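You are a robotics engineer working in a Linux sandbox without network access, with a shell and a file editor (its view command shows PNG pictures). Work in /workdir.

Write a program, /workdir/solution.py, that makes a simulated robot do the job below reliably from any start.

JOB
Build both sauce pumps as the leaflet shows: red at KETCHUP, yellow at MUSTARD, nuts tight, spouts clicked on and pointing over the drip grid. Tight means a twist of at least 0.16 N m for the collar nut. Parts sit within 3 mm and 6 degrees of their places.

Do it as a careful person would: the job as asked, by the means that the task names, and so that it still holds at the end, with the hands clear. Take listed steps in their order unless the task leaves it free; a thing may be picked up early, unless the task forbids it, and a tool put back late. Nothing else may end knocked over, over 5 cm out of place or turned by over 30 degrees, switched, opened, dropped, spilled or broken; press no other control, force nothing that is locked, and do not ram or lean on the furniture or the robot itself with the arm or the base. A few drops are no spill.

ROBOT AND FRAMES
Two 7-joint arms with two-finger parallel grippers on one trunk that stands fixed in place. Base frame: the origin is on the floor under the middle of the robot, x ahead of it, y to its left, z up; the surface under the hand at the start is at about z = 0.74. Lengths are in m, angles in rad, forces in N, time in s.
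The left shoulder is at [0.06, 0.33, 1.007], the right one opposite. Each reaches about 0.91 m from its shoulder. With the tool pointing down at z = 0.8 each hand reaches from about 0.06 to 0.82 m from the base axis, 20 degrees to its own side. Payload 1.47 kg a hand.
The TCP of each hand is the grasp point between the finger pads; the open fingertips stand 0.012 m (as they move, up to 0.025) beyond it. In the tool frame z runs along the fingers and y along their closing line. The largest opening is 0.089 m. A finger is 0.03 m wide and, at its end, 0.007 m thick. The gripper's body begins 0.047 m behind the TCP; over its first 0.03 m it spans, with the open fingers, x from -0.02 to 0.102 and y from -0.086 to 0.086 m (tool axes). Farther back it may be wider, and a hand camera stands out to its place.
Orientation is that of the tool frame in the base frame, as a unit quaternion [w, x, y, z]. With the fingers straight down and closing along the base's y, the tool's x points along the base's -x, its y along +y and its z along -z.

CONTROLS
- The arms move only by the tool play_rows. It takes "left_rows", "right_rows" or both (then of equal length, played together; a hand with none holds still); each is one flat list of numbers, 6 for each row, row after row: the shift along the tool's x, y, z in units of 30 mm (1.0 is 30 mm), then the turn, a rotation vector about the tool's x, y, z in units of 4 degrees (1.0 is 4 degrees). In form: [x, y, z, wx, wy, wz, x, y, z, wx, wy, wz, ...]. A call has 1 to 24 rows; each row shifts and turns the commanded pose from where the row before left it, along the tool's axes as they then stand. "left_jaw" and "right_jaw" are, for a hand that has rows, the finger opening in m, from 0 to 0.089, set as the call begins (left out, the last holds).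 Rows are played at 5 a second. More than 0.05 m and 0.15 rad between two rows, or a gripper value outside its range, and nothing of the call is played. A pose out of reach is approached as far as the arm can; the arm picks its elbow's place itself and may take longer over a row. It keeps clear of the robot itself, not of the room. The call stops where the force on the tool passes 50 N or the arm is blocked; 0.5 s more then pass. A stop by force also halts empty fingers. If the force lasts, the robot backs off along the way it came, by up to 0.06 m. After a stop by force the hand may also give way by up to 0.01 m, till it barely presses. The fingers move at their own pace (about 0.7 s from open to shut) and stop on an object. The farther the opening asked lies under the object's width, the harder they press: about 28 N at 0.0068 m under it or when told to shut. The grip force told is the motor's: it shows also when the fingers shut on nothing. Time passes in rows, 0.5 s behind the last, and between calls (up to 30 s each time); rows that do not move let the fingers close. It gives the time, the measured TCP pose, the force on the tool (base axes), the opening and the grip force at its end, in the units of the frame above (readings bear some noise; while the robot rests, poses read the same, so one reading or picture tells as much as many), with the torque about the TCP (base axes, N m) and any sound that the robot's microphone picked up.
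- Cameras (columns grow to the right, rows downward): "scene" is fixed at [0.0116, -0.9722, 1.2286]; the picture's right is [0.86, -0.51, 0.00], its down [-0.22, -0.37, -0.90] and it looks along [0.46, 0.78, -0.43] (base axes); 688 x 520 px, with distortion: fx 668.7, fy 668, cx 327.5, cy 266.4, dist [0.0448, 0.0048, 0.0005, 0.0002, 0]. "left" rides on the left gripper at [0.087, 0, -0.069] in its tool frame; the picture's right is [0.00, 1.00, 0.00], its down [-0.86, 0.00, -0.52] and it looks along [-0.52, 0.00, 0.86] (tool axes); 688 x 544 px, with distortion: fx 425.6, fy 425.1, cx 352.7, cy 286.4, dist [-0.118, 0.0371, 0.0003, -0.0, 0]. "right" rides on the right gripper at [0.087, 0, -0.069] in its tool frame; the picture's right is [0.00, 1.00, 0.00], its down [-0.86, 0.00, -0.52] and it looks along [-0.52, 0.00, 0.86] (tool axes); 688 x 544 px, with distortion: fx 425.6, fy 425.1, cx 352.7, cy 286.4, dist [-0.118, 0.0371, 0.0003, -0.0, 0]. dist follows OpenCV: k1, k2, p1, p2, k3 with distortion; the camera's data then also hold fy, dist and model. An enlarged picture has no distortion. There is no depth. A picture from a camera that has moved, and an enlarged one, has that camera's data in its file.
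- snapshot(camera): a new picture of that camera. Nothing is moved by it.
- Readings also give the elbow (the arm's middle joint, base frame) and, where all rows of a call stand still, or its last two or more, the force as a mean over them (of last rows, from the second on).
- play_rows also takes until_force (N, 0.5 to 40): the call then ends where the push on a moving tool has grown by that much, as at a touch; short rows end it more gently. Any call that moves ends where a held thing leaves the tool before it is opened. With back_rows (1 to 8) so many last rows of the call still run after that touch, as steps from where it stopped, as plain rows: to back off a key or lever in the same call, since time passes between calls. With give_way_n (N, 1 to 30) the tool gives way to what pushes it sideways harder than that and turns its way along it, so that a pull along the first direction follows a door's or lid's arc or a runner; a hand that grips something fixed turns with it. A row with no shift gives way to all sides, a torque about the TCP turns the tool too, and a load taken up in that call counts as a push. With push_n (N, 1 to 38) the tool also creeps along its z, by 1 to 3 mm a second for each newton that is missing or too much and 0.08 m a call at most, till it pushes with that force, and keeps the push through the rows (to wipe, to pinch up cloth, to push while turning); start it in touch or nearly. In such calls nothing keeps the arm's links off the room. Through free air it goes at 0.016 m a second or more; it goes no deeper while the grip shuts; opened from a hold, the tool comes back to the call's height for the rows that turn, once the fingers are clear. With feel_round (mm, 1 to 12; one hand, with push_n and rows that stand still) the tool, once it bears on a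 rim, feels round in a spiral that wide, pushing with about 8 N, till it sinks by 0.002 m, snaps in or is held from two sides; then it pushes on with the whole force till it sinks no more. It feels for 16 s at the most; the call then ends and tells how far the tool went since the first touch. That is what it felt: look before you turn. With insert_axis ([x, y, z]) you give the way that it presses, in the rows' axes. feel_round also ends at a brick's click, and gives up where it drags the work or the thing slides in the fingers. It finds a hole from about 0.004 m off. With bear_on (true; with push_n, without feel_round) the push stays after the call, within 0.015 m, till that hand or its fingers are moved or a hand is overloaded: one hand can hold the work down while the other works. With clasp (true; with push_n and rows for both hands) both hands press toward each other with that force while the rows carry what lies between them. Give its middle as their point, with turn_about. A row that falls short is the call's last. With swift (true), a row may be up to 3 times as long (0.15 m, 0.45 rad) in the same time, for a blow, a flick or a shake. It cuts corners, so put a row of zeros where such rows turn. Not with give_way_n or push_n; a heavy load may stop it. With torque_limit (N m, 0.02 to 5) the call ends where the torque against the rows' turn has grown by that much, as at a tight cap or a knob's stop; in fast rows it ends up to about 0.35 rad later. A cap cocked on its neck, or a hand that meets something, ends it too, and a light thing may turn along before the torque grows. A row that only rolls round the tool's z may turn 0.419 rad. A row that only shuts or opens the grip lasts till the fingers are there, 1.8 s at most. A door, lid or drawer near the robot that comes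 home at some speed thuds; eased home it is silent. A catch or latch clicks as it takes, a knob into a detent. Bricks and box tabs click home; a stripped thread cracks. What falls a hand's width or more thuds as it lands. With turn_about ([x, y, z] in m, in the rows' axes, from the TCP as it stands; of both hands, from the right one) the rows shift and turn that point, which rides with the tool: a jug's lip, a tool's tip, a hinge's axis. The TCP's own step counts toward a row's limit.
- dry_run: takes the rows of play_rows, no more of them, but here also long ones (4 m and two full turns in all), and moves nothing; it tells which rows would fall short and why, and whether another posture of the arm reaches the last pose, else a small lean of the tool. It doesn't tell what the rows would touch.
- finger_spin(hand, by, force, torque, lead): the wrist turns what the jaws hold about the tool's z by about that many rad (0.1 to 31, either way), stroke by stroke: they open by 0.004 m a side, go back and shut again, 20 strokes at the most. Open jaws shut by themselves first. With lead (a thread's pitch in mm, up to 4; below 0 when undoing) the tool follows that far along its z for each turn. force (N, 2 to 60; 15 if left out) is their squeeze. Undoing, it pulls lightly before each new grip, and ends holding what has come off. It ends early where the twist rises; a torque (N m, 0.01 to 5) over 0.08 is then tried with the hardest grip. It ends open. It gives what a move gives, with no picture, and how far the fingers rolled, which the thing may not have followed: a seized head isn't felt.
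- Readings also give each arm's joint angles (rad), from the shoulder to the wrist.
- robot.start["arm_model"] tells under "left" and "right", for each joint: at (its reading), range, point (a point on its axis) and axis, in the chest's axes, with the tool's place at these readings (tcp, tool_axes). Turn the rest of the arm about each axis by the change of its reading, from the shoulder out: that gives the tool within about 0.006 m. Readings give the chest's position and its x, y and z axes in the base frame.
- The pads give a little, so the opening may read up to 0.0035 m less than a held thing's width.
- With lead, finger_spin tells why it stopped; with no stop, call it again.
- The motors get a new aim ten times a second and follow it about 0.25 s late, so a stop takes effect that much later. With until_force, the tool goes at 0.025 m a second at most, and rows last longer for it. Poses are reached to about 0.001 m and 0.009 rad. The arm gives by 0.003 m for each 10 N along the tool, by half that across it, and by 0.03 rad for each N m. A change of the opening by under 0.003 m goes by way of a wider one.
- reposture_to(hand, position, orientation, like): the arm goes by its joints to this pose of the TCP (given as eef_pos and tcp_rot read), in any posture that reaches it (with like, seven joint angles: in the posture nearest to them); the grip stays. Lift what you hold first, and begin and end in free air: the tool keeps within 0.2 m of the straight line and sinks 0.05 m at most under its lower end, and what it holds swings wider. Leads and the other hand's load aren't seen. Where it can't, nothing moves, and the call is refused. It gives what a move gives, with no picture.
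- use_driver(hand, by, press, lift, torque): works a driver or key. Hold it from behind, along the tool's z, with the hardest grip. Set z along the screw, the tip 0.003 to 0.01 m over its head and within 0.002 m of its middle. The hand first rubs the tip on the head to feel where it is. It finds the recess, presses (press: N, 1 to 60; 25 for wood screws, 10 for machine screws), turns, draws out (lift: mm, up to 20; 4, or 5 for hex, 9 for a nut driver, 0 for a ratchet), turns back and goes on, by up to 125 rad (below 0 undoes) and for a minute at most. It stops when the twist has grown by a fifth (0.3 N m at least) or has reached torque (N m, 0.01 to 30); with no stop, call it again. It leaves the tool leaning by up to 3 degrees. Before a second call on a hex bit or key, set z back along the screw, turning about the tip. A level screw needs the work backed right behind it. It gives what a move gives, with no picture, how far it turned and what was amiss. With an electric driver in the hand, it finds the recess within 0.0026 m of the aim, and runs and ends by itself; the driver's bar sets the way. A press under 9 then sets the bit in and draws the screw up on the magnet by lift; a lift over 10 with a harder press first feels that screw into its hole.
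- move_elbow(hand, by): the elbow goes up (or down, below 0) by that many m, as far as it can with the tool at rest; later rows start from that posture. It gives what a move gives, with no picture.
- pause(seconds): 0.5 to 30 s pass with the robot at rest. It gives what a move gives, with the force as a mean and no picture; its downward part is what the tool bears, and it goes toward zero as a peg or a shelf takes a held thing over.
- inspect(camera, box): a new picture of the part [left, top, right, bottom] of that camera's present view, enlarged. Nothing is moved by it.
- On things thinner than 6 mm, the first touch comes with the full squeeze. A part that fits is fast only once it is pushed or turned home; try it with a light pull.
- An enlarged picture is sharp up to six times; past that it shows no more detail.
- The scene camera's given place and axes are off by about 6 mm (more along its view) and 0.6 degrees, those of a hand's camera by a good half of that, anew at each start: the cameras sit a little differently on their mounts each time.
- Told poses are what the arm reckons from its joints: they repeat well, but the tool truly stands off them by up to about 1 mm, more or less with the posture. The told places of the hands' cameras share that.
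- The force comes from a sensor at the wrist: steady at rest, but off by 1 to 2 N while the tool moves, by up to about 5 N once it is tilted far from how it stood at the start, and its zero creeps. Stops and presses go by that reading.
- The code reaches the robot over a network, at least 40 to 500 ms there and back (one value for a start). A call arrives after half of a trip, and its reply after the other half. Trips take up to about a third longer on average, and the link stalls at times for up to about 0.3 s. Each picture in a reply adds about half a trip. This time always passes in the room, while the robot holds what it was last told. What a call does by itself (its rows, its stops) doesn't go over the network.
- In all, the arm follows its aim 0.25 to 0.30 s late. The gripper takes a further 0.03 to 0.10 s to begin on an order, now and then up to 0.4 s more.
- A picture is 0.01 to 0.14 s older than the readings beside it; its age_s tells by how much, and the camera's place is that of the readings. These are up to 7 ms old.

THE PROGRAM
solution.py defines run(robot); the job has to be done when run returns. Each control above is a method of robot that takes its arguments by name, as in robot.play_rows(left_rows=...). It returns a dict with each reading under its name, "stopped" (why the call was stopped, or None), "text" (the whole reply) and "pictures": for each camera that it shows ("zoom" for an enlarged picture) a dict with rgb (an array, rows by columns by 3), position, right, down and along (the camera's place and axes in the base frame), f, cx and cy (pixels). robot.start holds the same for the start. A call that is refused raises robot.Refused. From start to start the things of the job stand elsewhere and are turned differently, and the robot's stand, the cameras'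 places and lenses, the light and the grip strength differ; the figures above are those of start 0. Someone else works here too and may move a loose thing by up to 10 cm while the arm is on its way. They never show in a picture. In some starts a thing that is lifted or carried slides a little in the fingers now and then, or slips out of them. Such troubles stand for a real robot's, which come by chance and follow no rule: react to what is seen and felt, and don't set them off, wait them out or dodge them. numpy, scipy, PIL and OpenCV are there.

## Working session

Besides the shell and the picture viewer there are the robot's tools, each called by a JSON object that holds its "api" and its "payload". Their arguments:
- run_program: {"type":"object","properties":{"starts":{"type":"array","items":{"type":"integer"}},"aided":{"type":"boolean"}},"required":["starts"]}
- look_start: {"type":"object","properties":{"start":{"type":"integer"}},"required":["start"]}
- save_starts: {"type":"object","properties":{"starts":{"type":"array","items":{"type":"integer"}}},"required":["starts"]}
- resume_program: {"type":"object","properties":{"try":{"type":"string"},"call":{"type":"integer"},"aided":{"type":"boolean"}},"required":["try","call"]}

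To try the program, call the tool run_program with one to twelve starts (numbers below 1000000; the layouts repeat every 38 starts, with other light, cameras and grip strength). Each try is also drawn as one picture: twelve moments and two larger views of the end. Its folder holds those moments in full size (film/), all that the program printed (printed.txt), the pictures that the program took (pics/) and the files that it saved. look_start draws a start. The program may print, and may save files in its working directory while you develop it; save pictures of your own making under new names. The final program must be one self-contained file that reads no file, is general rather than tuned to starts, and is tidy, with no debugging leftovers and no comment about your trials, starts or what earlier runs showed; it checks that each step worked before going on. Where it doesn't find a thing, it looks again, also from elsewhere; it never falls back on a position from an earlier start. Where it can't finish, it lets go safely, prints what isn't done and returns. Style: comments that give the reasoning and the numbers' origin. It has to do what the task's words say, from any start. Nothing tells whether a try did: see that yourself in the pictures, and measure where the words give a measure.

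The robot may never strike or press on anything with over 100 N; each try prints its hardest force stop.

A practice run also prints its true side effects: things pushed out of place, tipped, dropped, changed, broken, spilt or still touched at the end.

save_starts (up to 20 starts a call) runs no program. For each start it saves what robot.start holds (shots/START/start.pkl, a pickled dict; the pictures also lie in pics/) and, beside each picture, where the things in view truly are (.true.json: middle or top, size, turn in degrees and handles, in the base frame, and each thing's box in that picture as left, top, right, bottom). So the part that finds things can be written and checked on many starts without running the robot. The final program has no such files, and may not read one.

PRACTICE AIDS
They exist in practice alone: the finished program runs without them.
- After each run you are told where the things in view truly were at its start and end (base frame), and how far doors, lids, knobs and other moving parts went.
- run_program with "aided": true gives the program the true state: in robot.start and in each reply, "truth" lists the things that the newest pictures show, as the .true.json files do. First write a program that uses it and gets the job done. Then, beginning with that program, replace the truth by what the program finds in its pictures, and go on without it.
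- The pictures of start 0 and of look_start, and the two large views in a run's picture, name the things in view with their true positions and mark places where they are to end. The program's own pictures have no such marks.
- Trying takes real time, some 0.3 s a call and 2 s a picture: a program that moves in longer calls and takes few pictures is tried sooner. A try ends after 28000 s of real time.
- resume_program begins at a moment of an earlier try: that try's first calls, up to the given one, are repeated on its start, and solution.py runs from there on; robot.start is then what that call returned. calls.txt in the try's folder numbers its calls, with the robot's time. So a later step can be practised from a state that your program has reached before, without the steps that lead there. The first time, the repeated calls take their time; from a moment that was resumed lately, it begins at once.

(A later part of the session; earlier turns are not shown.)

View /workdir/start0/pics/000_scene.png

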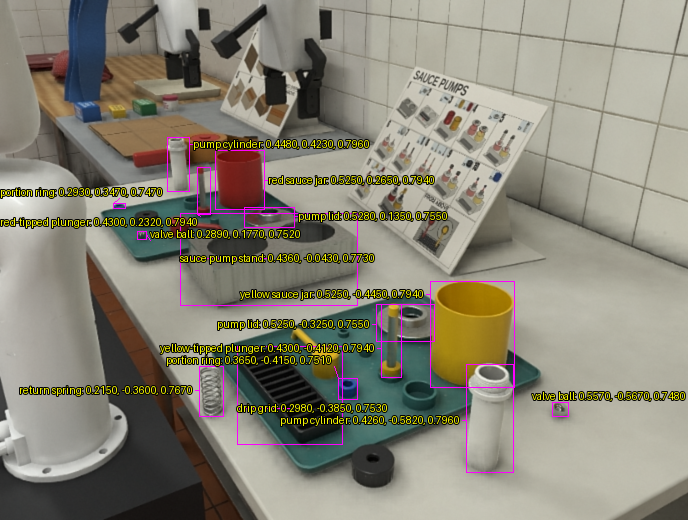

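```bash
cd /workdir && cat dev/t21.py; grep -v '^    c' runs/027_start1/log.txt | cut -c1-190 | sed -n 30,230p
```

```text
exec(open('/workdir/dev/off2.py').read())
for run in sorted(glob.glob('/workdir/runs/02[47]*')):
    out=[]
    for c,s in shots(run).items():
        if s.get('what')=='bore':
            v=shot(run,c); m=Pose(*s['pose']).at_height(0.783)
            def ringv(r,sh=(0,0)):
                return v.sample(v.project(m.p+np.r_[sh,0]+np.array(r)[:,None,None]*MM*level(np.arange(90)*np.pi/45)))[0].mean(2)
            disc=ringv(np.arange(3.5,6.01,0.25)); flo=ringv([9.8,10.3,10.8]); core=ringv(np.arange(0,3,0.25))
            out.append(f"{np.median(disc)/np.median(flo):.2f}/{np.percentile(core,99)/np.median(flo):.1f}/{np.abs(np.diff(disc,axis=0)).mean()/np.median(disc)*100:.1f}/{np.ptp(np.percentile(disc,[10,90]))/np.median(disc):.2f}")
    print(run[-11:],'  '.join(out))
cases=[]
for run in sorted(glob.glob('/workdir/runs/027*')):
    S=shots(run); mounts={s['side']:s['mount'] for s in S.values()}
    for c,s in S.items():
        if s.get('kind')=='spout' and s['what'] in('measure',):
            v=shot(run,c); P=Pose(*s['pose']); vs=[v]
            if P.p[2]<0.76:
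                for k in S:
                    if k<78 and S[k]['side']==s['side']:
                        w=shot(run,k); w.remount(mounts[s['side']])
                        if len(w.colours(P@SHAPES['spout'].corners))==64 and apart(w.eye,P.p)<0.3: vs.append(w)
                if c+6 in S or c+7 in S: vs.append(shot(run,c+6 if c+6 in S else c+7))
            cases.append((vs,P)); print(run[-8:],c,len(vs),P)
for vs,P in cases[:1]:
    ims=[draw(v,[(SHAPES['spout'],P)],3) for v in vs]
    cr=[]
    for v,im in zip(vs,ims):
        u=(v.project(P@np.array([0.035,0,0.015]))*3).astype(int); im=np.pad(im,((300,300),(300,300),(0,0))); cr.append(im[u[1]+80:u[1]+520,u[0]+80:u[0]+520])
vs=[shot('027_start2',c) for c in (795,824)]
cv2.imwrite('v/a.png',np.hstack([c for c in cr[1:] if c.shape[:2]==(440,440)][:3])[...,::-1])
pickle.dump([([ (v.number) for v in vs]) for vs,P in cases],open('/tmp/x','wb'))
def make(r,h,slope,rt,ht,rs,hs,rb):
    a=np.arctan(slope/100); T=Solid(Pose(np.array([48,0,h])*MM,turn([0,np.pi/2-a,0])),np.array([r,r,30])*MM,True)
    return Shape([drum(16.9,0,ht-.3),T],[circle(rt,ht),circle(rs,hs),circle(rb,0.3)],[drum(rb,1,25),T])
tune(make,dict(r=4.3,h=20,slope=0,rt=15,ht=28,rs=17,hs=26,rb=17),cases,iters=6,prior=3)
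   ring 0.97/0.81 0.95/0.74
found ring [741.4 -342.9 740.0 y-0.0 t0.0] TRUTH [-0.4 -1.1  0. ] y159 t0
found ring [670.5 247.7 740.0 y-0.0 t0.0] TRUTH [-0.5 -0.7  0. ] y124 t0
   cylinder 0.72/0.78 0.62/0.73 0.31/0.32 0.39/0.23
found cylinder [840.4 -537.4 740.0 y0.0 t0.0] TRUTH [-0.4 -1.6  0.3] y-58 t0
found cylinder [520.9 321.1 740.0 y0.0 t0.0] TRUTH [-0.9 -0.1  0.3] y-3 t0
   spring 0.83/0.53 0.80/0.54 0.43/0.67 0.38/0.37
found spring [523.2 -314.5 740.0 y0.0 t0.0] TRUTH [-1.2 -0.5 -0. ] y135 t0
found spring [802.5 198.7 740.0 y-0.0 t0.0] TRUTH [-0.5 -0.7  0. ] y136 t0
   ball 0.73/0.44 0.64/0.45 0.55/0.30 0.49/0.30
found ball [777.5 -115.9 740.0 y-3.6 t0.0] TRUTH [ 0.5 -1.1 -0. ] y-76 t0
found ball [776.5 -298.1 740.0 y-0.1 t0.0] TRUTH [ 0.5 -0.9  0. ] y-139 t0
labels -148
STEP grid red c78 cpu 34 wall 173
ROUTE grid [486.2 -517.0 744.0 y94.6 t0.0] right [0.0 0.0 33.9 y90.0 t0.0] cost 0.32 opening 0.035
  measure grid c82 share 0.87 dark [486.4 -516.9 744.0 y94.8 t0.0] moved [0.2 0.1 0. ] TRUTH [-0.4 -1.1  1. ] y-85 t0
  held grid c88 share 0.90/0.69 foot [-0.2 -0.1  0.2] grip [-0.3 -0.1  0.2] turn [0.  0.4 0. ] fit TRUTH [-1.1 -0.8  1.2] y-85 t0 dead TRUTH [-1.4 -0.8  1. ] y-85 t0
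  measure stand c94 share 0.69 any [608.8 -152.1 740.0 y172.8 t0.0] moved [ 0.1 -0.3 -0. ] TRUTH [-0.8  0.1  0.2] y173 t0
  held grid c97 share 0.69/0.51 foot [-0.8  0.8 -0.4] grip [-0.6  0.8 -0.4] turn [ 0.3 -0.7  0.3] fit TRUTH [-0.4 -0.2  0.8] y-7 t0 dead TRUTH [ 0.3 -1.   1.2] y-7 t0
  above [616.9 -94.6 819.1 y-7.1 t0.2] TRUTH [ 0.1 -1.4  0.9] y-7 t0
  depth left 57.9 [0. 0. 0.]
  depth left 7.8 [1.2 0.  0. ]
  depth left 7.3 [1.2 0.  0. ]
  depth left 0.3 [-1.   0.7  0. ]
  measure grid c111 share 0.68 dark [617.6 -92.5 748.0 y-6.4 t0.0] moved [ 1.   0.1 -0. ] TRUTH [-0.6 -1.5  1. ] y-7 t0
  seat True [ 1.4  0.5 -0. ] well [-47.   96.8] -179.2
STEP jar red c112 cpu 36 wall 240
RELAY red jar [725.4 165.8 744.0 y-0.0 t0.0] -> [530.0 160.0 744.0 y0.0 t0.0] left [0.0 43.7 103.1 y0.0 t0.0] 0.18
  measure red jar c117 share 1.00 red [725.5 165.7 744.0 y-0.0 t0.0] moved [ 0.1 -0.1 -0. ] TRUTH [-0.5 -0.7  0. ] y-90 t0
  held red jar c123 share 0.98/0.98 foot [0.3 0.6 0. ] grip [0.4 0.4 0.1] turn [-0.1 -0.1 -0. ] fit TRUTH [-0.2 -0.5  0. ] y-89 t0 dead TRUTH [ 0.4 -0.6  0. ] y-89 t0
  held red jar c130 share 0.99/0.99 foot [-0.4 -0.7  0.2] grip [-0.2 -0.4  0. ] turn [ 0.2 -0.1  0. ] fit TRUTH [-0.5 -0.4 -0.3] y-149 t0 dead TRUTH [-0.6  0.1 -0.5] y-149 t0
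ROUTE red jar [530.0 160.0 744.0 y-15.0 t0.0] right [0.0 -43.7 103.1 y0.0 t0.0] cost 0.08 opening 0.03
  measure red jar c140 share 1.00 red [530.4 160.0 744.0 y-15.0 t0.0] moved [ 0.4 -0.  -0. ] TRUTH [-0.4  0.   0. ] y-149 t0
  held red jar c146 share 0.84/0.99 foot [1. 0. 0.] grip [1.1 0.  0. ] turn [ 0.  -0.1 -0. ] fit TRUTH [-0.3 -0.8  0. ] y-150 t0 dead TRUTH [ 0.7 -0.8 -0. ] y-150 t0
  measure stand c153 share 0.96 any [608.7 -151.4 740.0 y173.0 t0.0] moved [-0.1  0.6  0. ] TRUTH [-0.7 -0.6  0.2] y173 t0
  held red jar c156 share 0.99/0.99 foot [ 0.3 -0.1  0.3] grip [ 0.1 -0.1  0.2] turn [-0.1  0.1 -0. ] fit TRUTH [ 0.5 -1.   0.2] y-143 t0 dead TRUTH [ 0.6 -0.8 -0.1] y-143 t0
  above [665.0 -188.4 819.8 y8.0 t0.2] TRUTH [ 0.1 -0.5  0.2] y-142 t0
  depth left 53.6 [0. 0. 0.]
  depth left 54.1 [1.2 0.  0. ]
  depth left 0.1 [-1.   0.7  0. ]
  measure red jar c168 share 0.99 red [665.6 -187.7 748.0 y8.1 t0.0] moved [ 1.5  0.2 -0. ] TRUTH [-0.6 -0.3  0. ] y-142 t0
  seat True [ 1.   0.8 -0. ] well [1.  0.8] -164.9
STEP jar yellow c169 cpu 48 wall 345
ROUTE yellow jar [717.2 -558.0 744.0 y0.0 t0.0] right [0.0 43.7 103.1 y0.0 t0.0] cost 0.15 opening 0.03
  measure yellow jar c172 share 1.00 yellow [717.7 -558.3 744.0 y0.0 t0.0] moved [ 0.4 -0.3 -0. ] TRUTH [-0.7 -0.7  0. ] y-85 t0
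  held yellow jar c178 share 0.99/0.99 foot [0.6 0.9 0. ] grip [0.5 0.9 0. ] turn [0. 0. 0.] fit TRUTH [-1.4 -0.9  0. ] y-85 t0 dead TRUTH [-0.4 -0.9 -0. ] y-85 t0
  measure stand c185 share 0.91 any [608.7 -151.0 740.0 y173.0 t0.0] moved [0.  0.4 0. ] TRUTH [-0.7 -1.   0.2] y173 t0
  held yellow jar c188 share 0.99/0.99 foot [ 0.4 -0.7  0.1] grip [ 0.6 -0.5  0. ] turn [ 0.2 -0.1 -0. ] fit TRUTH [-0.2 -0.7  0.4] y-121 t0 dead TRUTH [0.  0.  0.3] y-121 t0
  above [545.5 -173.5 820.0 y23.1 t0.2] TRUTH [ 0.5 -0.7 -0. ] y-121 t0
  depth left 0.2 [0. 0. 0.]
  measure yellow jar c196 share 1.00 yellow [546.9 -173.1 748.0 y23.1 t0.0] moved [ 1.2  0.2 -0. ] TRUTH [-0.9 -0.9  0. ] y-122 t0
  seat True [ 1.4  0.3 -0. ] well [1.4 0.3] -149.9
STEP lid red c197 cpu 50 wall 390
ROUTE lid [707.4 -438.7 744.0 y-0.0 t0.0] right [0.0 0.0 35.6 y0.0 t0.0] cost 0.02 opening 0.058
  measure lid c200 share 0.87 pale [707.6 -438.6 744.0 y-0.0 t0.0] moved [ 0.2  0.1 -0. ] TRUTH [-0.6 -0.4  0. ] y-85 t0
  held lid c206 share 0.90/0.89 foot [0.  0.  0.2] grip [0.  0.  0.2] turn [ 0.1 -0.1  0. ] fit TRUTH [-0.6 -0.4  0.2] y-85 t0 dead TRUTH [-0.6 -0.5 -0. ] y-85 t0
  measure red jar c211 share 1.00 red [665.5 -187.7 748.0 y8.1 t0.0] moved [-0.1 -0.  -0. ] TRUTH [-0.5 -0.3  0. ] y-142 t0
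  held lid c214 share 0.93/0.93 foot [0.1 0.2 0.4] grip [0.1 0.2 0.4] turn [ 0.1 -0.   0. ] fit TRUTH [-0.1 -0.8 -0.1] y-63 t0 dead TRUTH [-0.  -1.  -0.5] y-63 t0
  above [665.6 -187.9 862.2 y7.9 t0.2] TRUTH [-0.6 -1.1 -0.2] y-63 t0
  depth left 0.1 [0. 0. 0.]
  measure lid c223 share 0.94 pale [664.6 -188.2 841.0 y7.9 t0.0] moved [ 0.1 -0.2 -0. ] TRUTH [-0.6 -0.8  0. ] y-63 t0
  seat True [-0.9 -0.5 -0. ] well [-0.1 -0.1] -165.0
STEP lid yellow c224 cpu 52 wall 434
ROUTE lid [725.5 45.7 744.0 y-0.0 t0.0] left [3.5 0.0 38.9 y0.0 t17.2] cost 0.80 opening 0.058
  measure lid c229 share 0.80 pale [725.2 46.0 744.0 y-0.0 t0.0] moved [-0.3  0.3 -0. ] TRUTH [-0.2 -1.   0. ] y-90 t0
  held lid c235 share 0.84/0.85 foot [ 0.  -0.2  0. ] grip [-0.  -0.2 -0. ] turn [0.1 0.2 0. ] fit TRUTH [-0.1 -0.8  0. ] y-90 t0 dead TRUTH [ 0.  -0.6 -0. ] y-90 t0
  measure yellow jar c240 share 0.85 yellow [546.6 -172.9 748.0 y23.1 t0.0] moved [-0.3  0.2 -0. ] TRUTH [-0.6 -1.1  0. ] y-122 t0
  held lid c243 share 0.95/0.95 foot [-0.3 -0.   0.2] grip [-0.2 -0.   0.2] turn [-0.  -0.1 -0. ] fit TRUTH [ 0.5 -0.7 -0.4] y-112 t0 dead TRUTH [ 0.4 -0.6 -0.7] y-112 t0
  above [546.4 -172.8 861.3 y-52.0 t0.2] TRUTH [ 0.5 -0.2 -0.3] y-112 t0
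  depth left -0.1 [0. 0. 0.]
  measure lid c252 share 0.91 pale [545.9 -172.9 841.0 y-52.0 t0.0] moved [0.3 0.5 0. ] TRUTH [ 0.1 -1.1 -0. ] y-112 t0
  seat True [-0.7  0.   0. ] well [0.4 0.6] 135.1
STEP cylinder red c253 cpu 54 wall 479
ROUTE cylinder [840.4 -537.4 740.0 y0.0 t0.0] right [-5.0 0.0 128.6 y0.0 t34.4] cost 1.83 opening 0.044
  measure cylinder c257 share 0.78 pale [840.1 -537.7 740.0 y0.0 t0.0] moved [-0.3 -0.4 -0. ] TRUTH [-0.1 -1.3  0.3] y-58 t0
  held cylinder c263 share 0.76/0.91 foot [1.1 0.1 0.4] grip [ 0.6 -0.2  0. ] turn [-0.2  0.3 -0. ] fit TRUTH [-0.7 -0.3  0. ] y-58 t0 dead TRUTH [ 0.2 -0.4  0.3] y-58 t0
  measure lid c268 share 0.86 pale [664.0 -188.3 841.0 y7.9 t0.0] moved [-0.5 -0.1 -0. ] TRUTH [-0.  -0.7  0. ] y-63 t0
  held cylinder c271 share 0.92/0.92 foot [ 0.3  0.2 -0.3] grip [ 0.2  0.2 -0.3] turn [ 0.  0. -0.] fit TRUTH [ 0.2 -0.5  0.2] y-35 t0 dead TRUTH [ 0.3 -0.7  0.6] y-35 t0
  above [664.2 -188.0 877.1 y7.9 t0.2] TRUTH [-0.2 -0.8  0.2] y-35 t0
  depth left 87.8 [0. 0. 0.]
  depth left 87.2 [1.2 0.  0. ]
  depth left 87.8 [-1.   0.7  0. ]
  depth left 87.7 [ 0.4 -1.1  0. ]
  depth left 87.5 [0.4 1.1 0. ]
  depth left 87.1 [-1.  -0.7  0. ]
  depth left 88.3 [2.5 0.  0. ]
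  depth left 91.6 [0.4 2.5 0. ]
  depth left 91.5 [-2.3  0.9  0. ]
  depth left 91.6 [-1.2 -2.2  0. ]
  depth left 91.1 [ 1.9 -1.6  0. ]
  depth left 91.4 [1.9 1.6 0. ]
  depth left 91.4 [-1.2  2.2  0. ]
  depth left 91.4 [-2.3 -0.9  0. ]
  depth left 91.4 [ 0.4 -2.5  0. ]
  measure lid c306 share 0.90 pale [662.1 -189.4 841.0 y7.9 t0.0] moved [-2.  -1.1 -0. ] TRUTH [-0.1 -0.6  0. ] y-64 t0
  held cylinder c309 share 0.62/0.87 foot [-7.6 -0.1 -6.5] grip [0.4 0.4 0.3] turn [ 0.3 -5.4 -0. ] fit TRUTH [-0.4  0.2  0.5] y-36 t6 dead TRUTH [-5.1 -0.6  1.4] y-36 t6
  above [662.7 -188.8 876.9 y8.1 t0.2] TRUTH [-0.6 -0.1  0.4] y-36 t0
  depth left 76.3 [0. 0. 0.]
  depth left 75.6 [1.2 0.  0. ]
  depth left 76.2 [-1.   0.7  0. ]
  depth left 0.5 [ 0.4 -1.1  0. ]
  measure cylinder c324 share 0.95 pale [664.9 -188.0 771.0 y8.2 t0.0] moved [ 0.2  0.5 -0. ] TRUTH [ 0.1 -0.   0.3] y-36 t0
  seat True [ 2.8  1.4 -0. ] well [0.3 0.2] -164.8
  bore c328
STEP cylinder yellow c329 cpu 60 wall 631
ROUTE cylinder [520.9 321.1 740.0 y0.0 t0.0] left [3.1 0.0 127.8 y0.0 t17.2] cost 0.88 opening 0.044
  measure cylinder c333 share 0.92 pale [520.1 321.6 740.0 y0.0 t0.0] moved [-0.8  0.6  0. ] TRUTH [-0.1 -0.6  0.3] y-3 t0
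  held cylinder c339 share 0.86/0.85 foot [-0.3 -0.3 -0.1] grip [-0.2 -0.1 -0.1] turn [ 0.1 -0.   0. ] fit TRUTH [ 0.2 -0.9  0.3] y-3 t0 dead TRUTH [-0.1 -0.7  0.3] y-3 t0
  measure lid c346 share 0.89 pale [546.1 -173.1 841.0 y-52.0 t0.0] moved [ 0.2 -0.3 -0. ] TRUTH [-0.1 -0.9 -0. ] y-112 t0
  held cylinder c349 share 0.88/0.88 foot [ 0.1 -0.1 -0.2] grip [ 0.   0.  -0.2] turn [0.  0.1 0. ] fit TRUTH [-0.6 -0.7  0.2] y-54 t0 dead TRUTH [-0.6 -0.7  0.4] y-54 t0
  above [545.5 -173.3 877.0 y-52.2 t0.3] TRUTH [-0.7  0.   0.3] y-55 t0
  depth left -0.3 [0. 0. 0.]
  measure cylinder c360 share 0.97 pale [545.3 -172.2 771.0 y-52.2 t0.0] moved [0.2 0.8 0. ] TRUTH [-0.3 -0.8  0.3] y-55 t0
  seat True [-0.8  0.9  0. ] well [-0.2  1.2] 134.8
  bore c364
STEP ball red c365 cpu 62 wall 691
ROUTE ball [776.5 -298.1 740.0 y-0.1 t0.0] right [4.0 0.0 30.7 y0.0 t17.2] cost 0.80 opening 0.028
  measure ball c370 share 0.86 mirror [777.5 -297.9 740.0 y-0.1 t0.0] moved [ 1.   0.2 -0. ] TRUTH [-0.5 -1.1  0. ] y-139 t0
  measure cylinder c379 share 0.94 pale [664.8 -187.8 771.0 y8.2 t0.0] moved [-0.   0.2  0. ] TRUTH [ 0.2 -0.2  0.3] y-36 t0
  above [664.7 -187.9 896.2 y8.0 t0.1] TRUTH [-0.7 -1.1 -0.2] y-130 t1
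  depth left -0.2 [0. 0. 0.]
  bore c387
STEP ball yellow c388 cpu 63 wall 721
ROUTE ball [777.5 -115.9 740.0 y-3.6 t0.0] right [4.0 0.0 30.7 y0.0 t17.2] cost 1.15 opening 0.028
  measure ball c392 share 0.94 mirror [778.0 -116.1 740.0 y-3.6 t0.0] moved [ 0.5 -0.3 -0. ] TRUTH [ 0.  -0.9  0. ] y-76 t0
  measure cylinder c401 share 0.93 pale [545.6 -172.4 771.0 y-52.2 t0.0] moved [ 0.3 -0.2  0. ] TRUTH [-0.6 -0.6  0.3] y-55 t0
  above [545.5 -172.6 896.9 y22.9 t0.2] TRUTH [ 0.5 -0.4  0.1] y-50 t0
  depth left -0.0 [0. 0. 0.]
  bore c409
STEP spring red c410 cpu 64 wall 747
ROUTE spring [523.2 -314.5 740.0 y0.0 t0.0] right [0.0 0.0 60.3 y0.0 t0.0] cost 0.01 opening 0.034
  measure spring c413 share 0.91 any [523.6 -314.5 740.0 y0.0 t0.0] moved [ 0.3 -0.  -0. ] TRUTH [-1.6 -0.5  0. ] y135 t0
  measure cylinder c423 share 0.88 pale [664.2 -188.1 771.0 y8.2 t0.0] moved [-0.6 -0.4  0. ] TRUTH [-0.2 -0.9  0.3] y-35 t0
  above [663.6 -188.4 896.8 y8.0 t0.3] TRUTH [-0.7 -0.6  0.2] y143 t0
  depth left -0.9 [0. 0. 0.]
  bore c431
STEP spring yellow c432 cpu 66 wall 779
ROUTE spring [802.5 198.7 740.0 y-0.0 t0.0] left [3.0 0.0 63.7 y0.0 t17.2] cost 1.16 opening 0.034
  measure spring c436 share 0.89 any [802.8 198.5 740.0 y-0.0 t0.0] moved [ 0.3 -0.1 -0. ] TRUTH [-0.8 -0.5  0. ] y136 t0
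  measure cylinder c446 share 0.97 pale [545.4 -172.4 771.0 y-52.2 t0.0] moved [-0.2  0.  -0. ] TRUTH [-0.4 -0.6  0.3] y-55 t0
  above [545.5 -172.7 897.6 y-52.1 t0.0] TRUTH [-0.5  0.7  1.4] y99 t0
  depth left 0.3 [0. 0. 0.]
  bore c456
STEP plunger red c457 cpu 67 wall 822
ROUTE red plunger [630.4 132.9 744.0 y0.0 t0.0] right [3.0 0.0 108.6 y0.0 t17.2] cost 0.96 opening 0.028
  measure red plunger c461 share 0.96 red [630.0 132.6 744.0 y0.0 t0.0] moved [-0.4 -0.3  0. ] TRUTH [ 0.  -0.6 -0. ] y-90 t0
  held red plunger c467 share 0.54/0.54 foot [ 0.4 -0.1 -2.5] grip [ 1.8  0.5 -1.9] turn [ 0.4 -1.   0. ] fit TRUTH [-0.8 -0.6 -2.5] y-90 t0 dead TRUTH [-0.2 -0.4 -0. ] y-90 t0
  measure cylinder c474 share 0.94 pale [664.2 -188.0 771.0 y8.2 t0.0] moved [-0.   0.1  0. ] TRUTH [-0.2 -1.   0.3] y-35 t0
  held red plunger c477 share 0.98/0.66 foot [ 0.6 -0.6  0.4] grip [ 0.3 -0.8  0.3] turn [-0.1  0.2  0. ] fit TRUTH [-0.3 -1.1  0.5] y-127 t0 dead TRUTH [ 0.1 -0.4  0.3] y-127 t0
  above [664.0 -188.1 897.0 y7.8 t0.1] TRUTH [-0.   0.1 -0. ] y-127 t0
  depth left -0.1 [0. 0. 0.]
  measure red plunger c485 share 0.98 red [664.0 -187.8 832.0 y7.8 t0.0] moved [0.  0.8 0. ] TRUTH [-0.  -0.2 -0. ] y-127 t0
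  seat True [-0.2  0.2  0. ] well [-0.6  0.3] -165.1
STEP plunger yellow c486 cpu 69 wall 872
ROUTE yellow plunger [619.7 -532.8 744.0 y0.0 t0.0] right [0.0 0.0 105.3 y0.0 t0.0] cost 0.02 opening 0.028
  measure yellow plunger c489 share 0.88 yellow [620.2 -533.0 744.0 y0.0 t0.0] moved [ 0.5 -0.2 -0. ] TRUTH [-1.2 -1.  -0. ] y-85 t0
  held yellow plunger c495 share 0.80/0.58 foot [-1.1 -0.2 -0.4] grip [ 0.  -0.4 -0.4] turn [-0.2 -0.7 -0. ] fit TRUTH [-0.9 -1.4 -0.4] y-85 t0 dead TRUTH [-1.2 -1.  -0. ] y-85 t0
  measure cylinder c502 share 0.96 pale [545.8 -172.2 771.0 y-52.2 t0.0] moved [0.4 0.2 0. ] TRUTH [-0.8 -0.8  0.3] y-55 t0
  held yellow plunger c505 share 0.47/0.87 foot [ 0.5  0.9 -0.1] grip [ 0.4  0.8 -0.1] turn [-0.1  0.1 -0. ] fit TRUTH [-1.  -0.6 -0.4] y-48 t0 dead TRUTH [-0.3 -1.2 -0.3] y-48 t0
  above [545.6 -171.8 896.5 y22.8 t0.1] TRUTH [-0.7 -1.2 -0.5] y-48 t0
  depth left 0.1 [0. 0. 0.]
  measure yellow plunger c516 share 0.98 yellow [546.0 -174.1 832.0 y22.8 t0.0] moved [ 0.4 -0.6  0. ] TRUTH [-1.  -0.9 -0. ] y-48 t0
  seat True [ 0.3 -1.9  0. ] well [ 0.5 -0.7] -150.2
STEP nut red c517 cpu 71 wall 927
ROUTE nut [559.5 -596.1 744.0 y0.0 t0.0] right [-7.0 0.0 26.9 y0.0 t0.0] cost 0.50 opening 0.056
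  measure nut c520 share 0.89 dark [559.8 -595.9 744.0 y0.0 t0.0] moved [ 0.2  0.2 -0. ] 
  held nut c526 share 0.97/0.95 foot [-0.3 -0.8  0.6] grip [-0.3 -0.8  0.6] turn [ 0.1 -0.2 -0. ] fit  dead 
  measure red plunger c532 share 0.96 red [664.5 -187.8 832.0 y7.8 t0.0] moved [0.5 0.  0. ] TRUTH [-0.5 -0.2 -0. ] y-127 t0
  held nut c535 share 0.80/0.72 foot [0.1 0.4 0.1] grip [0.2 0.5 0.1] turn [ 0.8 -0.6  0. ] fit  dead 
  above [664.6 -187.3 945.4 y7.8 t0.2] 
  depth left -8.5 [0. 0. 0.]
  measure nut c543 share 0.94 dark [664.8 -188.0 875.0 y7.8 t0.0] moved [ 0.2 -0.2 -0. ] 
  seat True [ 0.3 -0.2 -0. ] well [0.2 0.1] -165.2
STEP tight nut red c544 cpu 73 wall 977
NUT right [664.8 -188.0 919.1 y110.6 t0.0] 3.3600000000000003
  stroke foot 0.8733 twist 0.020 [ 0.6648 -0.1878  0.8923] [('lid', [0.666, -0.188, 0.852], -66.0), ('der', [0.666, -0.188, 0.827], -37.0)]
  stroke foot 0.8721 twist 0.040 [ 0.6657 -0.188   0.8911] [('lid', [0.666, -0.188, 0.852], -67.0), ('der', [0.666, -0.189, 0.827], -39.0)]
  stroke foot 0.8710 twist 0.020 [ 0.6651 -0.1886  0.89  ] [('lid', [0.666, -0.189, 0.852], -67.0), ('der', [0.666, -0.189, 0.827], -41.0)]
  stroke foot 0.8701 twist 0.021 [ 0.6652 -0.1893  0.8891] [('lid', [0.666, -0.188, 0.852], -67.0), ('der', [0.666, -0.189, 0.827], -41.0)]
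  stroke foot 0.8695 twist 0.038 [ 0.6636 -0.186   0.8885] [('lid', [0.666, -0.188, 0.852], -68.0), ('der', [0.666, -0.189, 0.827], -42.0)]
  stroke foot 0.8694 twist 0.028 [ 0.6635 -0.1862  0.8884] [('lid', [0.666, -0.188, 0.852], -68.0), ('der', [0.666, -0.189, 0.827], -42.0)]
  stroke foot 0.8690 twist 0.028 [ 0.6644 -0.1864  0.888 ] [('lid', [0.666, -0.188, 0.852], -68.0), ('der', [0.667, -0.189, 0.827], -43.0)]
  stroke foot 0.8687 twist 0.028 [ 0.6642 -0.1863  0.8877] [('lid', [0.666, -0.188, 0.852], -68.0), ('der', [0.667, -0.189, 0.827], -43.0)]
  stroke foot 0.8685 twist 0.018 [ 0.6642 -0.1856  0.8875] [('lid', [0.666, -0.189, 0.852], -69.0), ('der', [0.667, -0.189, 0.827], -43.0)]
  stroke foot 0.8682 twist 0.248 [ 0.6644 -0.1855  0.8872] [('lid', [0.666, -0.189, 0.852], -70.0), ('der', [0.667, -0.189, 0.827], -52.0)]
  stroke foot 0.8681 twist 0.238 [ 0.6646 -0.1858  0.8871] [('lid', [0.666, -0.189, 0.852], -72.0), ('der', [0.667, -0.189, 0.827], -104.0)]
  measure nut c643 share 0.81 dark [667.5 -188.4 869.5 y7.8 t0.0] moved [ 2.7 -0.4 -0. ] 
  off the well [  2.8  -0.3 129.5]
STEP nut yellow c644 cpu 74 wall 1340
ROUTE nut [603.4 289.2 740.0 y0.0 t0.0] left [3.5 0.0 30.2 y0.0 t17.2] cost 0.80 opening 0.056
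  measure nut c649 share 0.90 dark [602.9 289.3 740.0 y0.0 t0.0] moved [-0.5  0.  -0. ] 
  held nut c655 share 0.96/0.96 foot [-1.1 -0.4  0.9] grip [-1.  -0.4  0.9] turn [-0.2 -0.3  0. ] fit  dead 
  measure yellow plunger c660 share 0.99 yellow [545.5 -174.2 832.0 y22.8 t0.0] moved [-0.5 -0.1  0. ] TRUTH [-0.5 -0.8 -0. ] y-48 t0
  held nut c663 share 0.93/0.94 foot [-0.2  0.  -0.3] grip [-0.2  0.  -0.3] turn [0.1 0.1 0. ] fit  dead 
  above [545.5 -174.6 947.1 y-52.0 t0.1] 
  depth left -1.1 [0. 0. 0.]
  measure nut c671 share 0.95 dark [545.4 -173.3 875.0 y-52.0 t0.0] moved [-0.6  1.4  0. ] 
  seat True [-0.1  0.9  0. ] well [-0.1  0.1] 135.0
STEP tight nut yellow c672 cpu 75 wall 1381
NUT right [545.4 -173.3 919.1 y115.3 t0.0] 3.3600000000000003
  stroke foot 0.8737 twist 0.010 [ 0.5452 -0.1734  0.8927] [('lid', [0.546, -0.173, 0.852], -112.0), ('der', [0.546, -0.173, 0.827], -56.0)]
```

```bash
cd /workdir && for r in 027_start1 027_start2; do awk '/STEP spout red/{p=1} p' runs/$r/log.txt | cut -c1-215 | grep -v 'repo \|ROUTE' | grep -A7 'measure .* plunger' | head -60; done; grep -h -B1 -A3 'snap' runs/027_start*/log.txt | cut -c1-200; grep -A14 'STEP tight nut' runs/027_start11/log.txt | head -0; grep 'stroke' runs/027_start11/log.txt runs/027_start2/log.txt | cut -c1-200
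```

```text
  measure red plunger c831 share 0.86 red [667.5 -187.8 832.0 y7.8 t0.0] moved [-0.1  0.4  0. ] TRUTH [-0.5 -1.2 -0. ] y164 t0
  held red spout c834 share 0.28/0.24 foot [ 0.2 -0.2 -0.4] grip [ 0.3 -0.3 -0.4] turn [-0.1 -0.6 -0.3] fit  dead 
    c836 1491.7 r play rows=2 [667.3 -188.5 976.3 y-96.8 t0.0] w34.0 f [ 0.5 -0.4  0.7] mz0.02 q3=-0.0 q7=1.9
  above [667.3 -188.3 945.6 y83.2 t0.2] 
    c837 1494.2 r play rows=8 force=4.0 [667.5 -187.6 950.7 y-96.8 t0.0] w34.0 f [ 0.5 -0.7  1.5] mz0.03 q3=-0.0 q7=1.9 heard: snap stopped in row 8 (right hand): the force on the tool changed by as much as was aske
  depth left 0.0 [0. 0. 0.]
    c838 1495.5 r play rows=2 force=4.0 [664.9 -188.2 950.8 y-96.8 t0.2] w34.0 f [ 1.1 -0.2  1. ] mz0.02 q3=-0.0 q7=1.9
    c839 1497.4 r play rows=4 jaw=0.046 [664.9 -188.2 950.8 y-96.8 t0.2] w46.1 f [ 0.6 -0.5  1. ] mz0.02 q3=-0.0 q7=1.9
--
  measure yellow plunger c859 share 0.00 None [551.7 -179.6 832.0 y22.8 t0.0] moved [ 5.1 -6.6  0. ] TRUTH [-5.7  6.6 -0. ] y-140 t0
  LENIENT [-0.6139  0.0026 -0.    ]
  held yellow spout c862 share 0.78/0.78 foot [-0.2  0.1  0. ] grip [-0.2  0.2  0. ] turn [ 0.  -0.1 -0.1] fit  dead 
    c864 1535.3 r play rows=2 [545.5 -172.4 976.3 y83.0 t0.2] w34.0 f [ 0.7 -0.2  0.8] mz0.02 q3=0.0 q7=-1.1
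  above [545.4 -172.4 945.6 y83.2 t0.1] 
    c865 1537.3 r play rows=8 force=4.0 [546.2 -172.3 962.8 y83.0 t0.2] w34.0 f [ 0.5 -0.4  1.7] mz0.03 q3=0.0 q7=-1.1 stopped in row 5 (right hand): the force on the tool changed by as much as was asked; the comman
  depth left 12.1 [0. 0. 0.]
    c866 1538.6 r play rows=2 [547.3 -172.1 965.5 y83.0 t0.2] w34.0 f [ 0.5 -0.3  0.8] mz0.01 q3=0.0 q7=-1.1
  measure red plunger c807 share 0.00 None [487.8 21.5 832.0 y-39.1 t0.0] moved [ 7.5 -6.6  0. ] TRUTH [-6.8  5.5 -0. ] y163 t0
  LENIENT [ 0.7235 -1.1186 -0.    ]
  held red spout c810 share 0.77/0.78 foot [-0.3  0.8  0.3] grip [-0.3  0.9  0.2] turn [ 0.1 -0.2 -0.6] fit  dead 
    c812 1250.7 l play rows=2 [481.6 33.6 984.7 y-99.3 t0.4] w33.9 f [ 0.  -0.5  0.4] mz0.03 q3=0.1 q7=-1.1
  above [480.7 27.8 945.3 y-99.5 t0.2] 
    c813 1253.1 l play rows=8 force=4.0 [481.5 33.8 959.2 y-99.3 t0.3] w33.9 f [-0.4 -0.3  0.9] mz0.02 q3=0.1 q7=-1.1 heard: snap stopped in row 8 (left hand): the force on the tool changed by as much as was asked; 
  depth left -0.2 [0. 0. 0.]
    c814 1254.1 l play rows=2 force=4.0 [483.2 35.3 959.2 y-99.2 t0.2] w33.9 f [-0.3 -0.4 -0.3] mz0.02 q3=0.1 q7=-1.1
--
  measure yellow plunger c835 share 0.93 yellow [600.2 7.3 832.0 y35.7 t0.0] moved [-0.1  0.6  0. ] TRUTH [ 0.8 -1.3 -0. ] y-119 t0
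  held yellow spout c838 share 0.53/0.98 foot [ 1.7  0.2 -0. ] grip [ 1.6  0.2 -0. ] turn [-0.1  0.2 -0.1] fit  dead 
    c840 1287.6 r play rows=2 [599.4 6.0 977.3 y80.8 t0.2] w33.9 f [-0.9  0.1 -0.7] mz0.01 q3=0.0 q7=-0.8
  above [599.8 7.3 946.3 y-99.3 t0.2] 
    c841 1289.8 r play rows=8 force=4.0 [600.0 6.3 950.7 y80.8 t0.2] w33.9 f [-0.6  0.5  0.1] mz0.02 q3=0.0 q7=-0.8 heard: snap stopped in row 8 (right hand): the force on the tool changed by as much as was asked; t
  depth left -0.3 [0. 0. 0.]
    c842 1290.9 r play rows=2 force=4.0 [599.7 7.9 951.0 y80.8 t0.2] w33.9 f [-0.5 -0.7 -0.2] mz0.02 q3=0.0 q7=-0.8
    c843 1292.5 r play rows=4 jaw=0.046 [599.2 9.0 951.1 y80.8 t0.2] w45.9 f [-0.4 -0.2 -0.7] mz0.02 q3=0.0 q7=-0.8
  above [667.3 -188.3 945.6 y83.2 t0.2] 
    c837 1494.2 r play rows=8 force=4.0 [667.5 -187.6 950.7 y-96.8 t0.0] w34.0 f [ 0.5 -0.7  1.5] mz0.03 q3=-0.0 q7=1.9 heard: snap stopped in row 8 (right hand): the force on the tool changed by as m
  depth left 0.0 [0. 0. 0.]
    c838 1495.5 r play rows=2 force=4.0 [664.9 -188.2 950.8 y-96.8 t0.2] w34.0 f [ 1.1 -0.2  1. ] mz0.02 q3=-0.0 q7=1.9
    c839 1497.4 r play rows=4 jaw=0.046 [664.9 -188.2 950.8 y-96.8 t0.2] w46.1 f [ 0.6 -0.5  1. ] mz0.02 q3=-0.0 q7=1.9
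--
    c870 1544.0 r play rows=2 [545.9 -173.9 965.4 y83.0 t0.2] w34.0 f [ 0.6 -0.4  0.8] mz0.02 q3=0.0 q7=-1.1
    c871 1546.0 r play rows=6 force=4.0 [546.1 -173.7 950.7 y83.0 t0.2] w34.0 f [ 0.9 -0.2  0.8] mz0.01 q3=0.0 q7=-1.1 heard: snap stopped in row 6 (right hand): the force on the tool changed by as mu
  depth left 0.0 [ 0.4 -1.1  0. ]
    c872 1547.9 r play rows=4 jaw=0.046 [546.2 -173.7 950.7 y83.0 t0.2] w46.1 f [ 0.8 -0.2  1. ] mz0.02 q3=0.0 q7=-1.1
    c873 1549.1 r play rows=2 [546.5 -173.8 985.9 y83.0 t0.1] w46.1 f [ 0.6 -0.5  1. ] mz0.03 q3=0.0 q7=-1.1
--
  above [480.7 27.8 945.3 y-99.5 t0.2] 
    c813 1253.1 l play rows=8 force=4.0 [481.5 33.8 959.2 y-99.3 t0.3] w33.9 f [-0.4 -0.3  0.9] mz0.02 q3=0.1 q7=-1.1 heard: snap stopped in row 8 (left hand): the force on the tool changed by as much
  depth left -0.2 [0. 0. 0.]
    c814 1254.1 l play rows=2 force=4.0 [483.2 35.3 959.2 y-99.2 t0.2] w33.9 f [-0.3 -0.4 -0.3] mz0.02 q3=0.1 q7=-1.1
    c815 1255.7 l play rows=4 jaw=0.046 [483.1 35.3 959.2 y-99.3 t0.3] w45.6 f [-0.3 -0.6  0.5] mz0.01 q3=0.1 q7=-1.1
--
  above [599.8 7.3 946.3 y-99.3 t0.2] 
    c841 1289.8 r play rows=8 force=4.0 [600.0 6.3 950.7 y80.8 t0.2] w33.9 f [-0.6  0.5  0.1] mz0.02 q3=0.0 q7=-0.8 heard: snap stopped in row 8 (right hand): the force on the tool changed by as much 
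  depth left -0.3 [0. 0. 0.]
    c842 1290.9 r play rows=2 force=4.0 [599.7 7.9 951.0 y80.8 t0.2] w33.9 f [-0.5 -0.7 -0.2] mz0.02 q3=0.0 q7=-0.8
    c843 1292.5 r play rows=4 jaw=0.046 [599.2 9.0 951.1 y80.8 t0.2] w45.9 f [-0.4 -0.2 -0.7] mz0.02 q3=0.0 q7=-0.8
runs/027_start11/log.txt:  stroke foot 0.8760 twist 0.020 [ 0.616  -0.1415  0.895 ] [('lid', [0.617, -0.141, 0.852], -105.0), ('der', [0.617, -0.141, 0.827], -147.0)]
runs/027_start11/log.txt:  stroke foot 0.8748 twist 0.040 [ 0.6162 -0.1414  0.8938] [('lid', [0.617, -0.141, 0.852], -106.0), ('der', [0.617, -0.142, 0.827], -148.0)]
runs/027_start11/log.txt:  stroke foot 0.8737 twist 0.030 [ 0.6166 -0.1416  0.8927] [('lid', [0.617, -0.141, 0.852], -106.0), ('der', [0.617, -0.142, 0.827], -149.0)]
runs/027_start11/log.txt:  stroke foot 0.8727 twist 0.010 [ 0.617  -0.1425  0.8917] [('lid', [0.617, -0.141, 0.852], -107.0), ('der', [0.617, -0.142, 0.827], -149.0)]
runs/027_start11/log.txt:  stroke foot 0.8718 twist 0.030 [ 0.616  -0.1423  0.8908] [('lid', [0.617, -0.142, 0.852], -107.0), ('der', [0.617, -0.142, 0.827], -150.0)]
runs/027_start11/log.txt:  stroke foot 0.8710 twist 0.060 [ 0.6186 -0.1419  0.89  ] [('lid', [0.617, -0.141, 0.852], -108.0), ('der', [0.617, -0.14, 0.827], 167.0)]
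runs/027_start11/log.txt:  stroke foot 0.8710 twist 0.060 [ 0.6167 -0.1453  0.89  ] [('lid', [0.617, -0.139, 0.852], -109.0), ('der', [0.618, -0.138, 0.827], 61.0)]
runs/027_start11/log.txt:  stroke foot 0.8710 twist 0.070 [ 0.6165 -0.1443  0.89  ] [('lid', [0.618, -0.138, 0.852], -110.0), ('der', [0.619, -0.137, 0.827], -51.0)]
runs/027_start11/log.txt:  stroke foot 0.8710 twist 0.080 [ 0.616  -0.1441  0.89  ] [('lid', [0.618, -0.138, 0.852], -111.0), ('der', [0.619, -0.137, 0.827], -164.0)]
runs/027_start11/log.txt:  stroke foot 0.8709 twist 0.101 [ 0.6163 -0.1453  0.8899] [('lid', [0.618, -0.138, 0.852], -112.0), ('der', [0.618, -0.137, 0.827], 84.0)]
runs/027_start11/log.txt:  stroke foot 0.8710 twist 0.100 [ 0.6166 -0.1446  0.89  ] [('lid', [0.618, -0.138, 0.852], -112.0), ('der', [0.618, -0.137, 0.827], -25.0)]
runs/027_start11/log.txt:  stroke foot 0.8711 twist 0.070 [ 0.6181 -0.1411  0.8901] [('lid', [0.618, -0.138, 0.852], -113.0), ('der', [0.619, -0.138, 0.827], -133.0)]
runs/027_start11/log.txt:  stroke foot 0.8709 twist 0.091 [ 0.6154 -0.1437  0.8899] [('lid', [0.618, -0.138, 0.852], -114.0), ('der', [0.618, -0.137, 0.827], 108.0)]
runs/027_start11/log.txt:  stroke foot 0.8710 twist 0.091 [ 0.6148 -0.1435  0.89  ] [('lid', [0.618, -0.138, 0.852], -114.0), ('der', [0.619, -0.138, 0.827], -12.0)]
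runs/027_start11/log.txt:  stroke foot 0.8708 twist 0.100 [ 0.6159 -0.1448  0.8898] [('lid', [0.618, -0.138, 0.852], -115.0), ('der', [0.619, -0.138, 0.827], -129.0)]
runs/027_start11/log.txt:  stroke foot 0.8709 twist 0.090 [ 0.6154 -0.1439  0.8899] [('lid', [0.618, -0.138, 0.852], -116.0), ('der', [0.619, -0.138, 0.827], 112.0)]
runs/027_start11/log.txt:  stroke foot 0.8708 twist 0.070 [ 0.6156 -0.1435  0.8898] [('lid', [0.618, -0.138, 0.852], -116.0), ('der', [0.619, -0.138, 0.827], -10.0)]
runs/027_start11/log.txt:  stroke foot 0.8709 twist 0.091 [ 0.6156 -0.1436  0.8899] [('lid', [0.619, -0.138, 0.852], -117.0), ('der', [0.619, -0.138, 0.827], -128.0)]
runs/027_start11/log.txt:  stroke foot 0.8709 twist 0.110 [ 0.615  -0.1435  0.8899] [('lid', [0.619, -0.138, 0.852], -118.0), ('der', [0.619, -0.138, 0.827], 110.0)]
runs/027_start11/log.txt:  stroke foot 0.8712 twist 0.070 [ 0.615  -0.1429  0.8902] [('lid', [0.619, -0.138, 0.852], -118.0), ('der', [0.619, -0.138, 0.827], -12.0)]
runs/027_start11/log.txt:  stroke foot 0.8710 twist 0.000 [ 0.6154 -0.1442  0.89  ] [('lid', [0.619, -0.138, 0.852], -119.0), ('der', [0.619, -0.138, 0.827], -132.0)]
runs/027_start11/log.txt:  stroke foot 0.8706 twist 0.130 [ 0.6151 -0.1434  0.8896] [('lid', [0.619, -0.138, 0.852], -120.0), ('der', [0.619, -0.138, 0.827], 101.0)]
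runs/027_start11/log.txt:  stroke foot 0.8709 twist 0.080 [ 0.6167 -0.1434  0.8899] [('lid', [0.619, -0.138, 0.852], -120.0), ('der', [0.619, -0.138, 0.827], -22.0)]
runs/027_start11/log.txt:  stroke foot 0.8709 twist -0.040 [ 0.6162 -0.1425  0.8899] [('lid', [0.619, -0.138, 0.852], -121.0), ('der', [0.619, -0.138, 0.827], -146.0)]
runs/027_start11/log.txt:  stroke foot 0.8709 twist 0.080 [ 0.6158 -0.143   0.8899] [('lid', [0.619, -0.138, 0.852], -122.0), ('der', [0.619, -0.138, 0.827], 92.0)]
runs/027_start11/log.txt:  stroke foot 0.8709 twist 0.070 [ 0.616  -0.1433  0.8899] [('lid', [0.619, -0.138, 0.852], -123.0), ('der', [0.619, -0.138, 0.827], -39.0)]
runs/027_start2/log.txt:  stroke foot 0.8729 twist 0.030 [0.4814 0.0302 0.8919] [('lid', [0.482, 0.029, 0.852], -116.0), ('der', [0.482, 0.03, 0.827], -39.0)]
runs/027_start2/log.txt:  stroke foot 0.8718 twist 0.040 [0.4816 0.0303 0.8908] [('lid', [0.482, 0.029, 0.852], -116.0), ('der', [0.482, 0.029, 0.827], -40.0)]
runs/027_start2/log.txt:  stroke foot 0.8708 twist 0.031 [0.4803 0.029  0.8898] [('lid', [0.482, 0.029, 0.852], -117.0), ('der', [0.481, 0.029, 0.827], -43.0)]
runs/027_start2/log.txt:  stroke foot 0.8696 twist 0.060 [0.4798 0.0296 0.8886] [('lid', [0.482, 0.029, 0.852], -117.0), ('der', [0.481, 0.029, 0.827], -44.0)]
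runs/027_start2/log.txt:  stroke foot 0.8691 twist 0.019 [0.4817 0.0313 0.8881] [('lid', [0.483, 0.029, 0.852], -118.0), ('der', [0.482, 0.028, 0.827], -44.0)]
runs/027_start2/log.txt:  stroke foot 0.8690 twist 0.028 [0.4824 0.0315 0.888 ] [('lid', [0.483, 0.028, 0.852], -118.0), ('der', [0.482, 0.028, 0.827], -45.0)]
runs/027_start2/log.txt:  stroke foot 0.8683 twist 0.066 [0.4823 0.0329 0.8873] [('lid', [0.482, 0.028, 0.852], -118.0), ('der', [0.482, 0.028, 0.827], -45.0)]
runs/027_start2/log.txt:  stroke foot 0.8683 twist 0.048 [0.4828 0.0323 0.8873] [('lid', [0.482, 0.028, 0.852], -118.0), ('der', [0.482, 0.027, 0.827], -45.0)]
runs/027_start2/log.txt:  stroke foot 0.8678 twist 0.058 [0.483  0.0322 0.8868] [('lid', [0.482, 0.028, 0.852], -119.0), ('der', [0.482, 0.027, 0.827], -46.0)]
runs/027_start2/log.txt:  stroke foot 0.8675 twist 0.198 [0.4827 0.0319 0.8865] [('lid', [0.482, 0.028, 0.852], -120.0), ('der', [0.481, 0.027, 0.827], -55.0)]
runs/027_start2/log.txt:  stroke foot 0.8675 twist 0.257 [0.483  0.0326 0.8865] [('lid', [0.482, 0.028, 0.852], -123.0), ('der', [0.481, 0.027, 0.827], -106.0)]
runs/027_start2/log.txt:  stroke foot 0.8730 twist 0.040 [0.6002 0.0102 0.892 ] [('der', [0.601, 0.009, 0.827], -88.0), ('lid', [0.601, 0.009, 0.852], -55.0)]
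runs/027_start2/log.txt:  stroke foot 0.8721 twist 0.020 [0.6005 0.0095 0.8911] [('der', [0.601, 0.009, 0.827], -88.0), ('lid', [0.601, 0.009, 0.852], -55.0)]
runs/027_start2/log.txt:  stroke foot 0.8709 twist 0.020 [0.6002 0.0091 0.8899] [('der', [0.601, 0.008, 0.827], -90.0), ('lid', [0.601, 0.008, 0.852], -55.0)]
runs/027_start2/log.txt:  stroke foot 0.8698 twist 0.031 [0.5992 0.008  0.8888] [('der', [0.6, 0.009, 0.827], -92.0), ('lid', [0.6, 0.009, 0.852], -56.0)]
runs/027_start2/log.txt:  stroke foot 0.8688 twist 0.038 [0.6008 0.0114 0.8878] [('der', [0.601, 0.008, 0.827], -93.0), ('lid', [0.601, 0.008, 0.852], -57.0)]
runs/027_start2/log.txt:  stroke foot 0.8686 twist 0.057 [0.6012 0.0116 0.8876] [('der', [0.601, 0.007, 0.827], -93.0), ('lid', [0.602, 0.007, 0.852], -57.0)]
runs/027_start2/log.txt:  stroke foot 0.8682 twist 0.068 [0.6018 0.0116 0.8872] [('der', [0.601, 0.007, 0.827], -93.0), ('lid', [0.602, 0.007, 0.852], -57.0)]
runs/027_start2/log.txt:  stroke foot 0.8679 twist 0.037 [0.6023 0.0119 0.8869] [('der', [0.601, 0.006, 0.827], -94.0), ('lid', [0.601, 0.007, 0.852], -57.0)]
runs/027_start2/log.txt:  stroke foot 0.8677 twist 0.047 [0.6023 0.0117 0.8867] [('der', [0.601, 0.006, 0.827], -94.0), ('lid', [0.601, 0.007, 0.852], -57.0)]
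runs/027_start2/log.txt:  stroke foot 0.8673 twist 0.307 [0.6024 0.0113 0.8863] [('der', [0.6, 0.006, 0.827], -99.0), ('lid', [0.601, 0.007, 0.852], -59.0)]
runs/027_start2/log.txt:  stroke foot 0.8671 twist 0.237 [0.6021 0.0108 0.8861] [('der', [0.6, 0.006, 0.827], -152.0), ('lid', [0.601, 0.007, 0.852], -61.0)]
```

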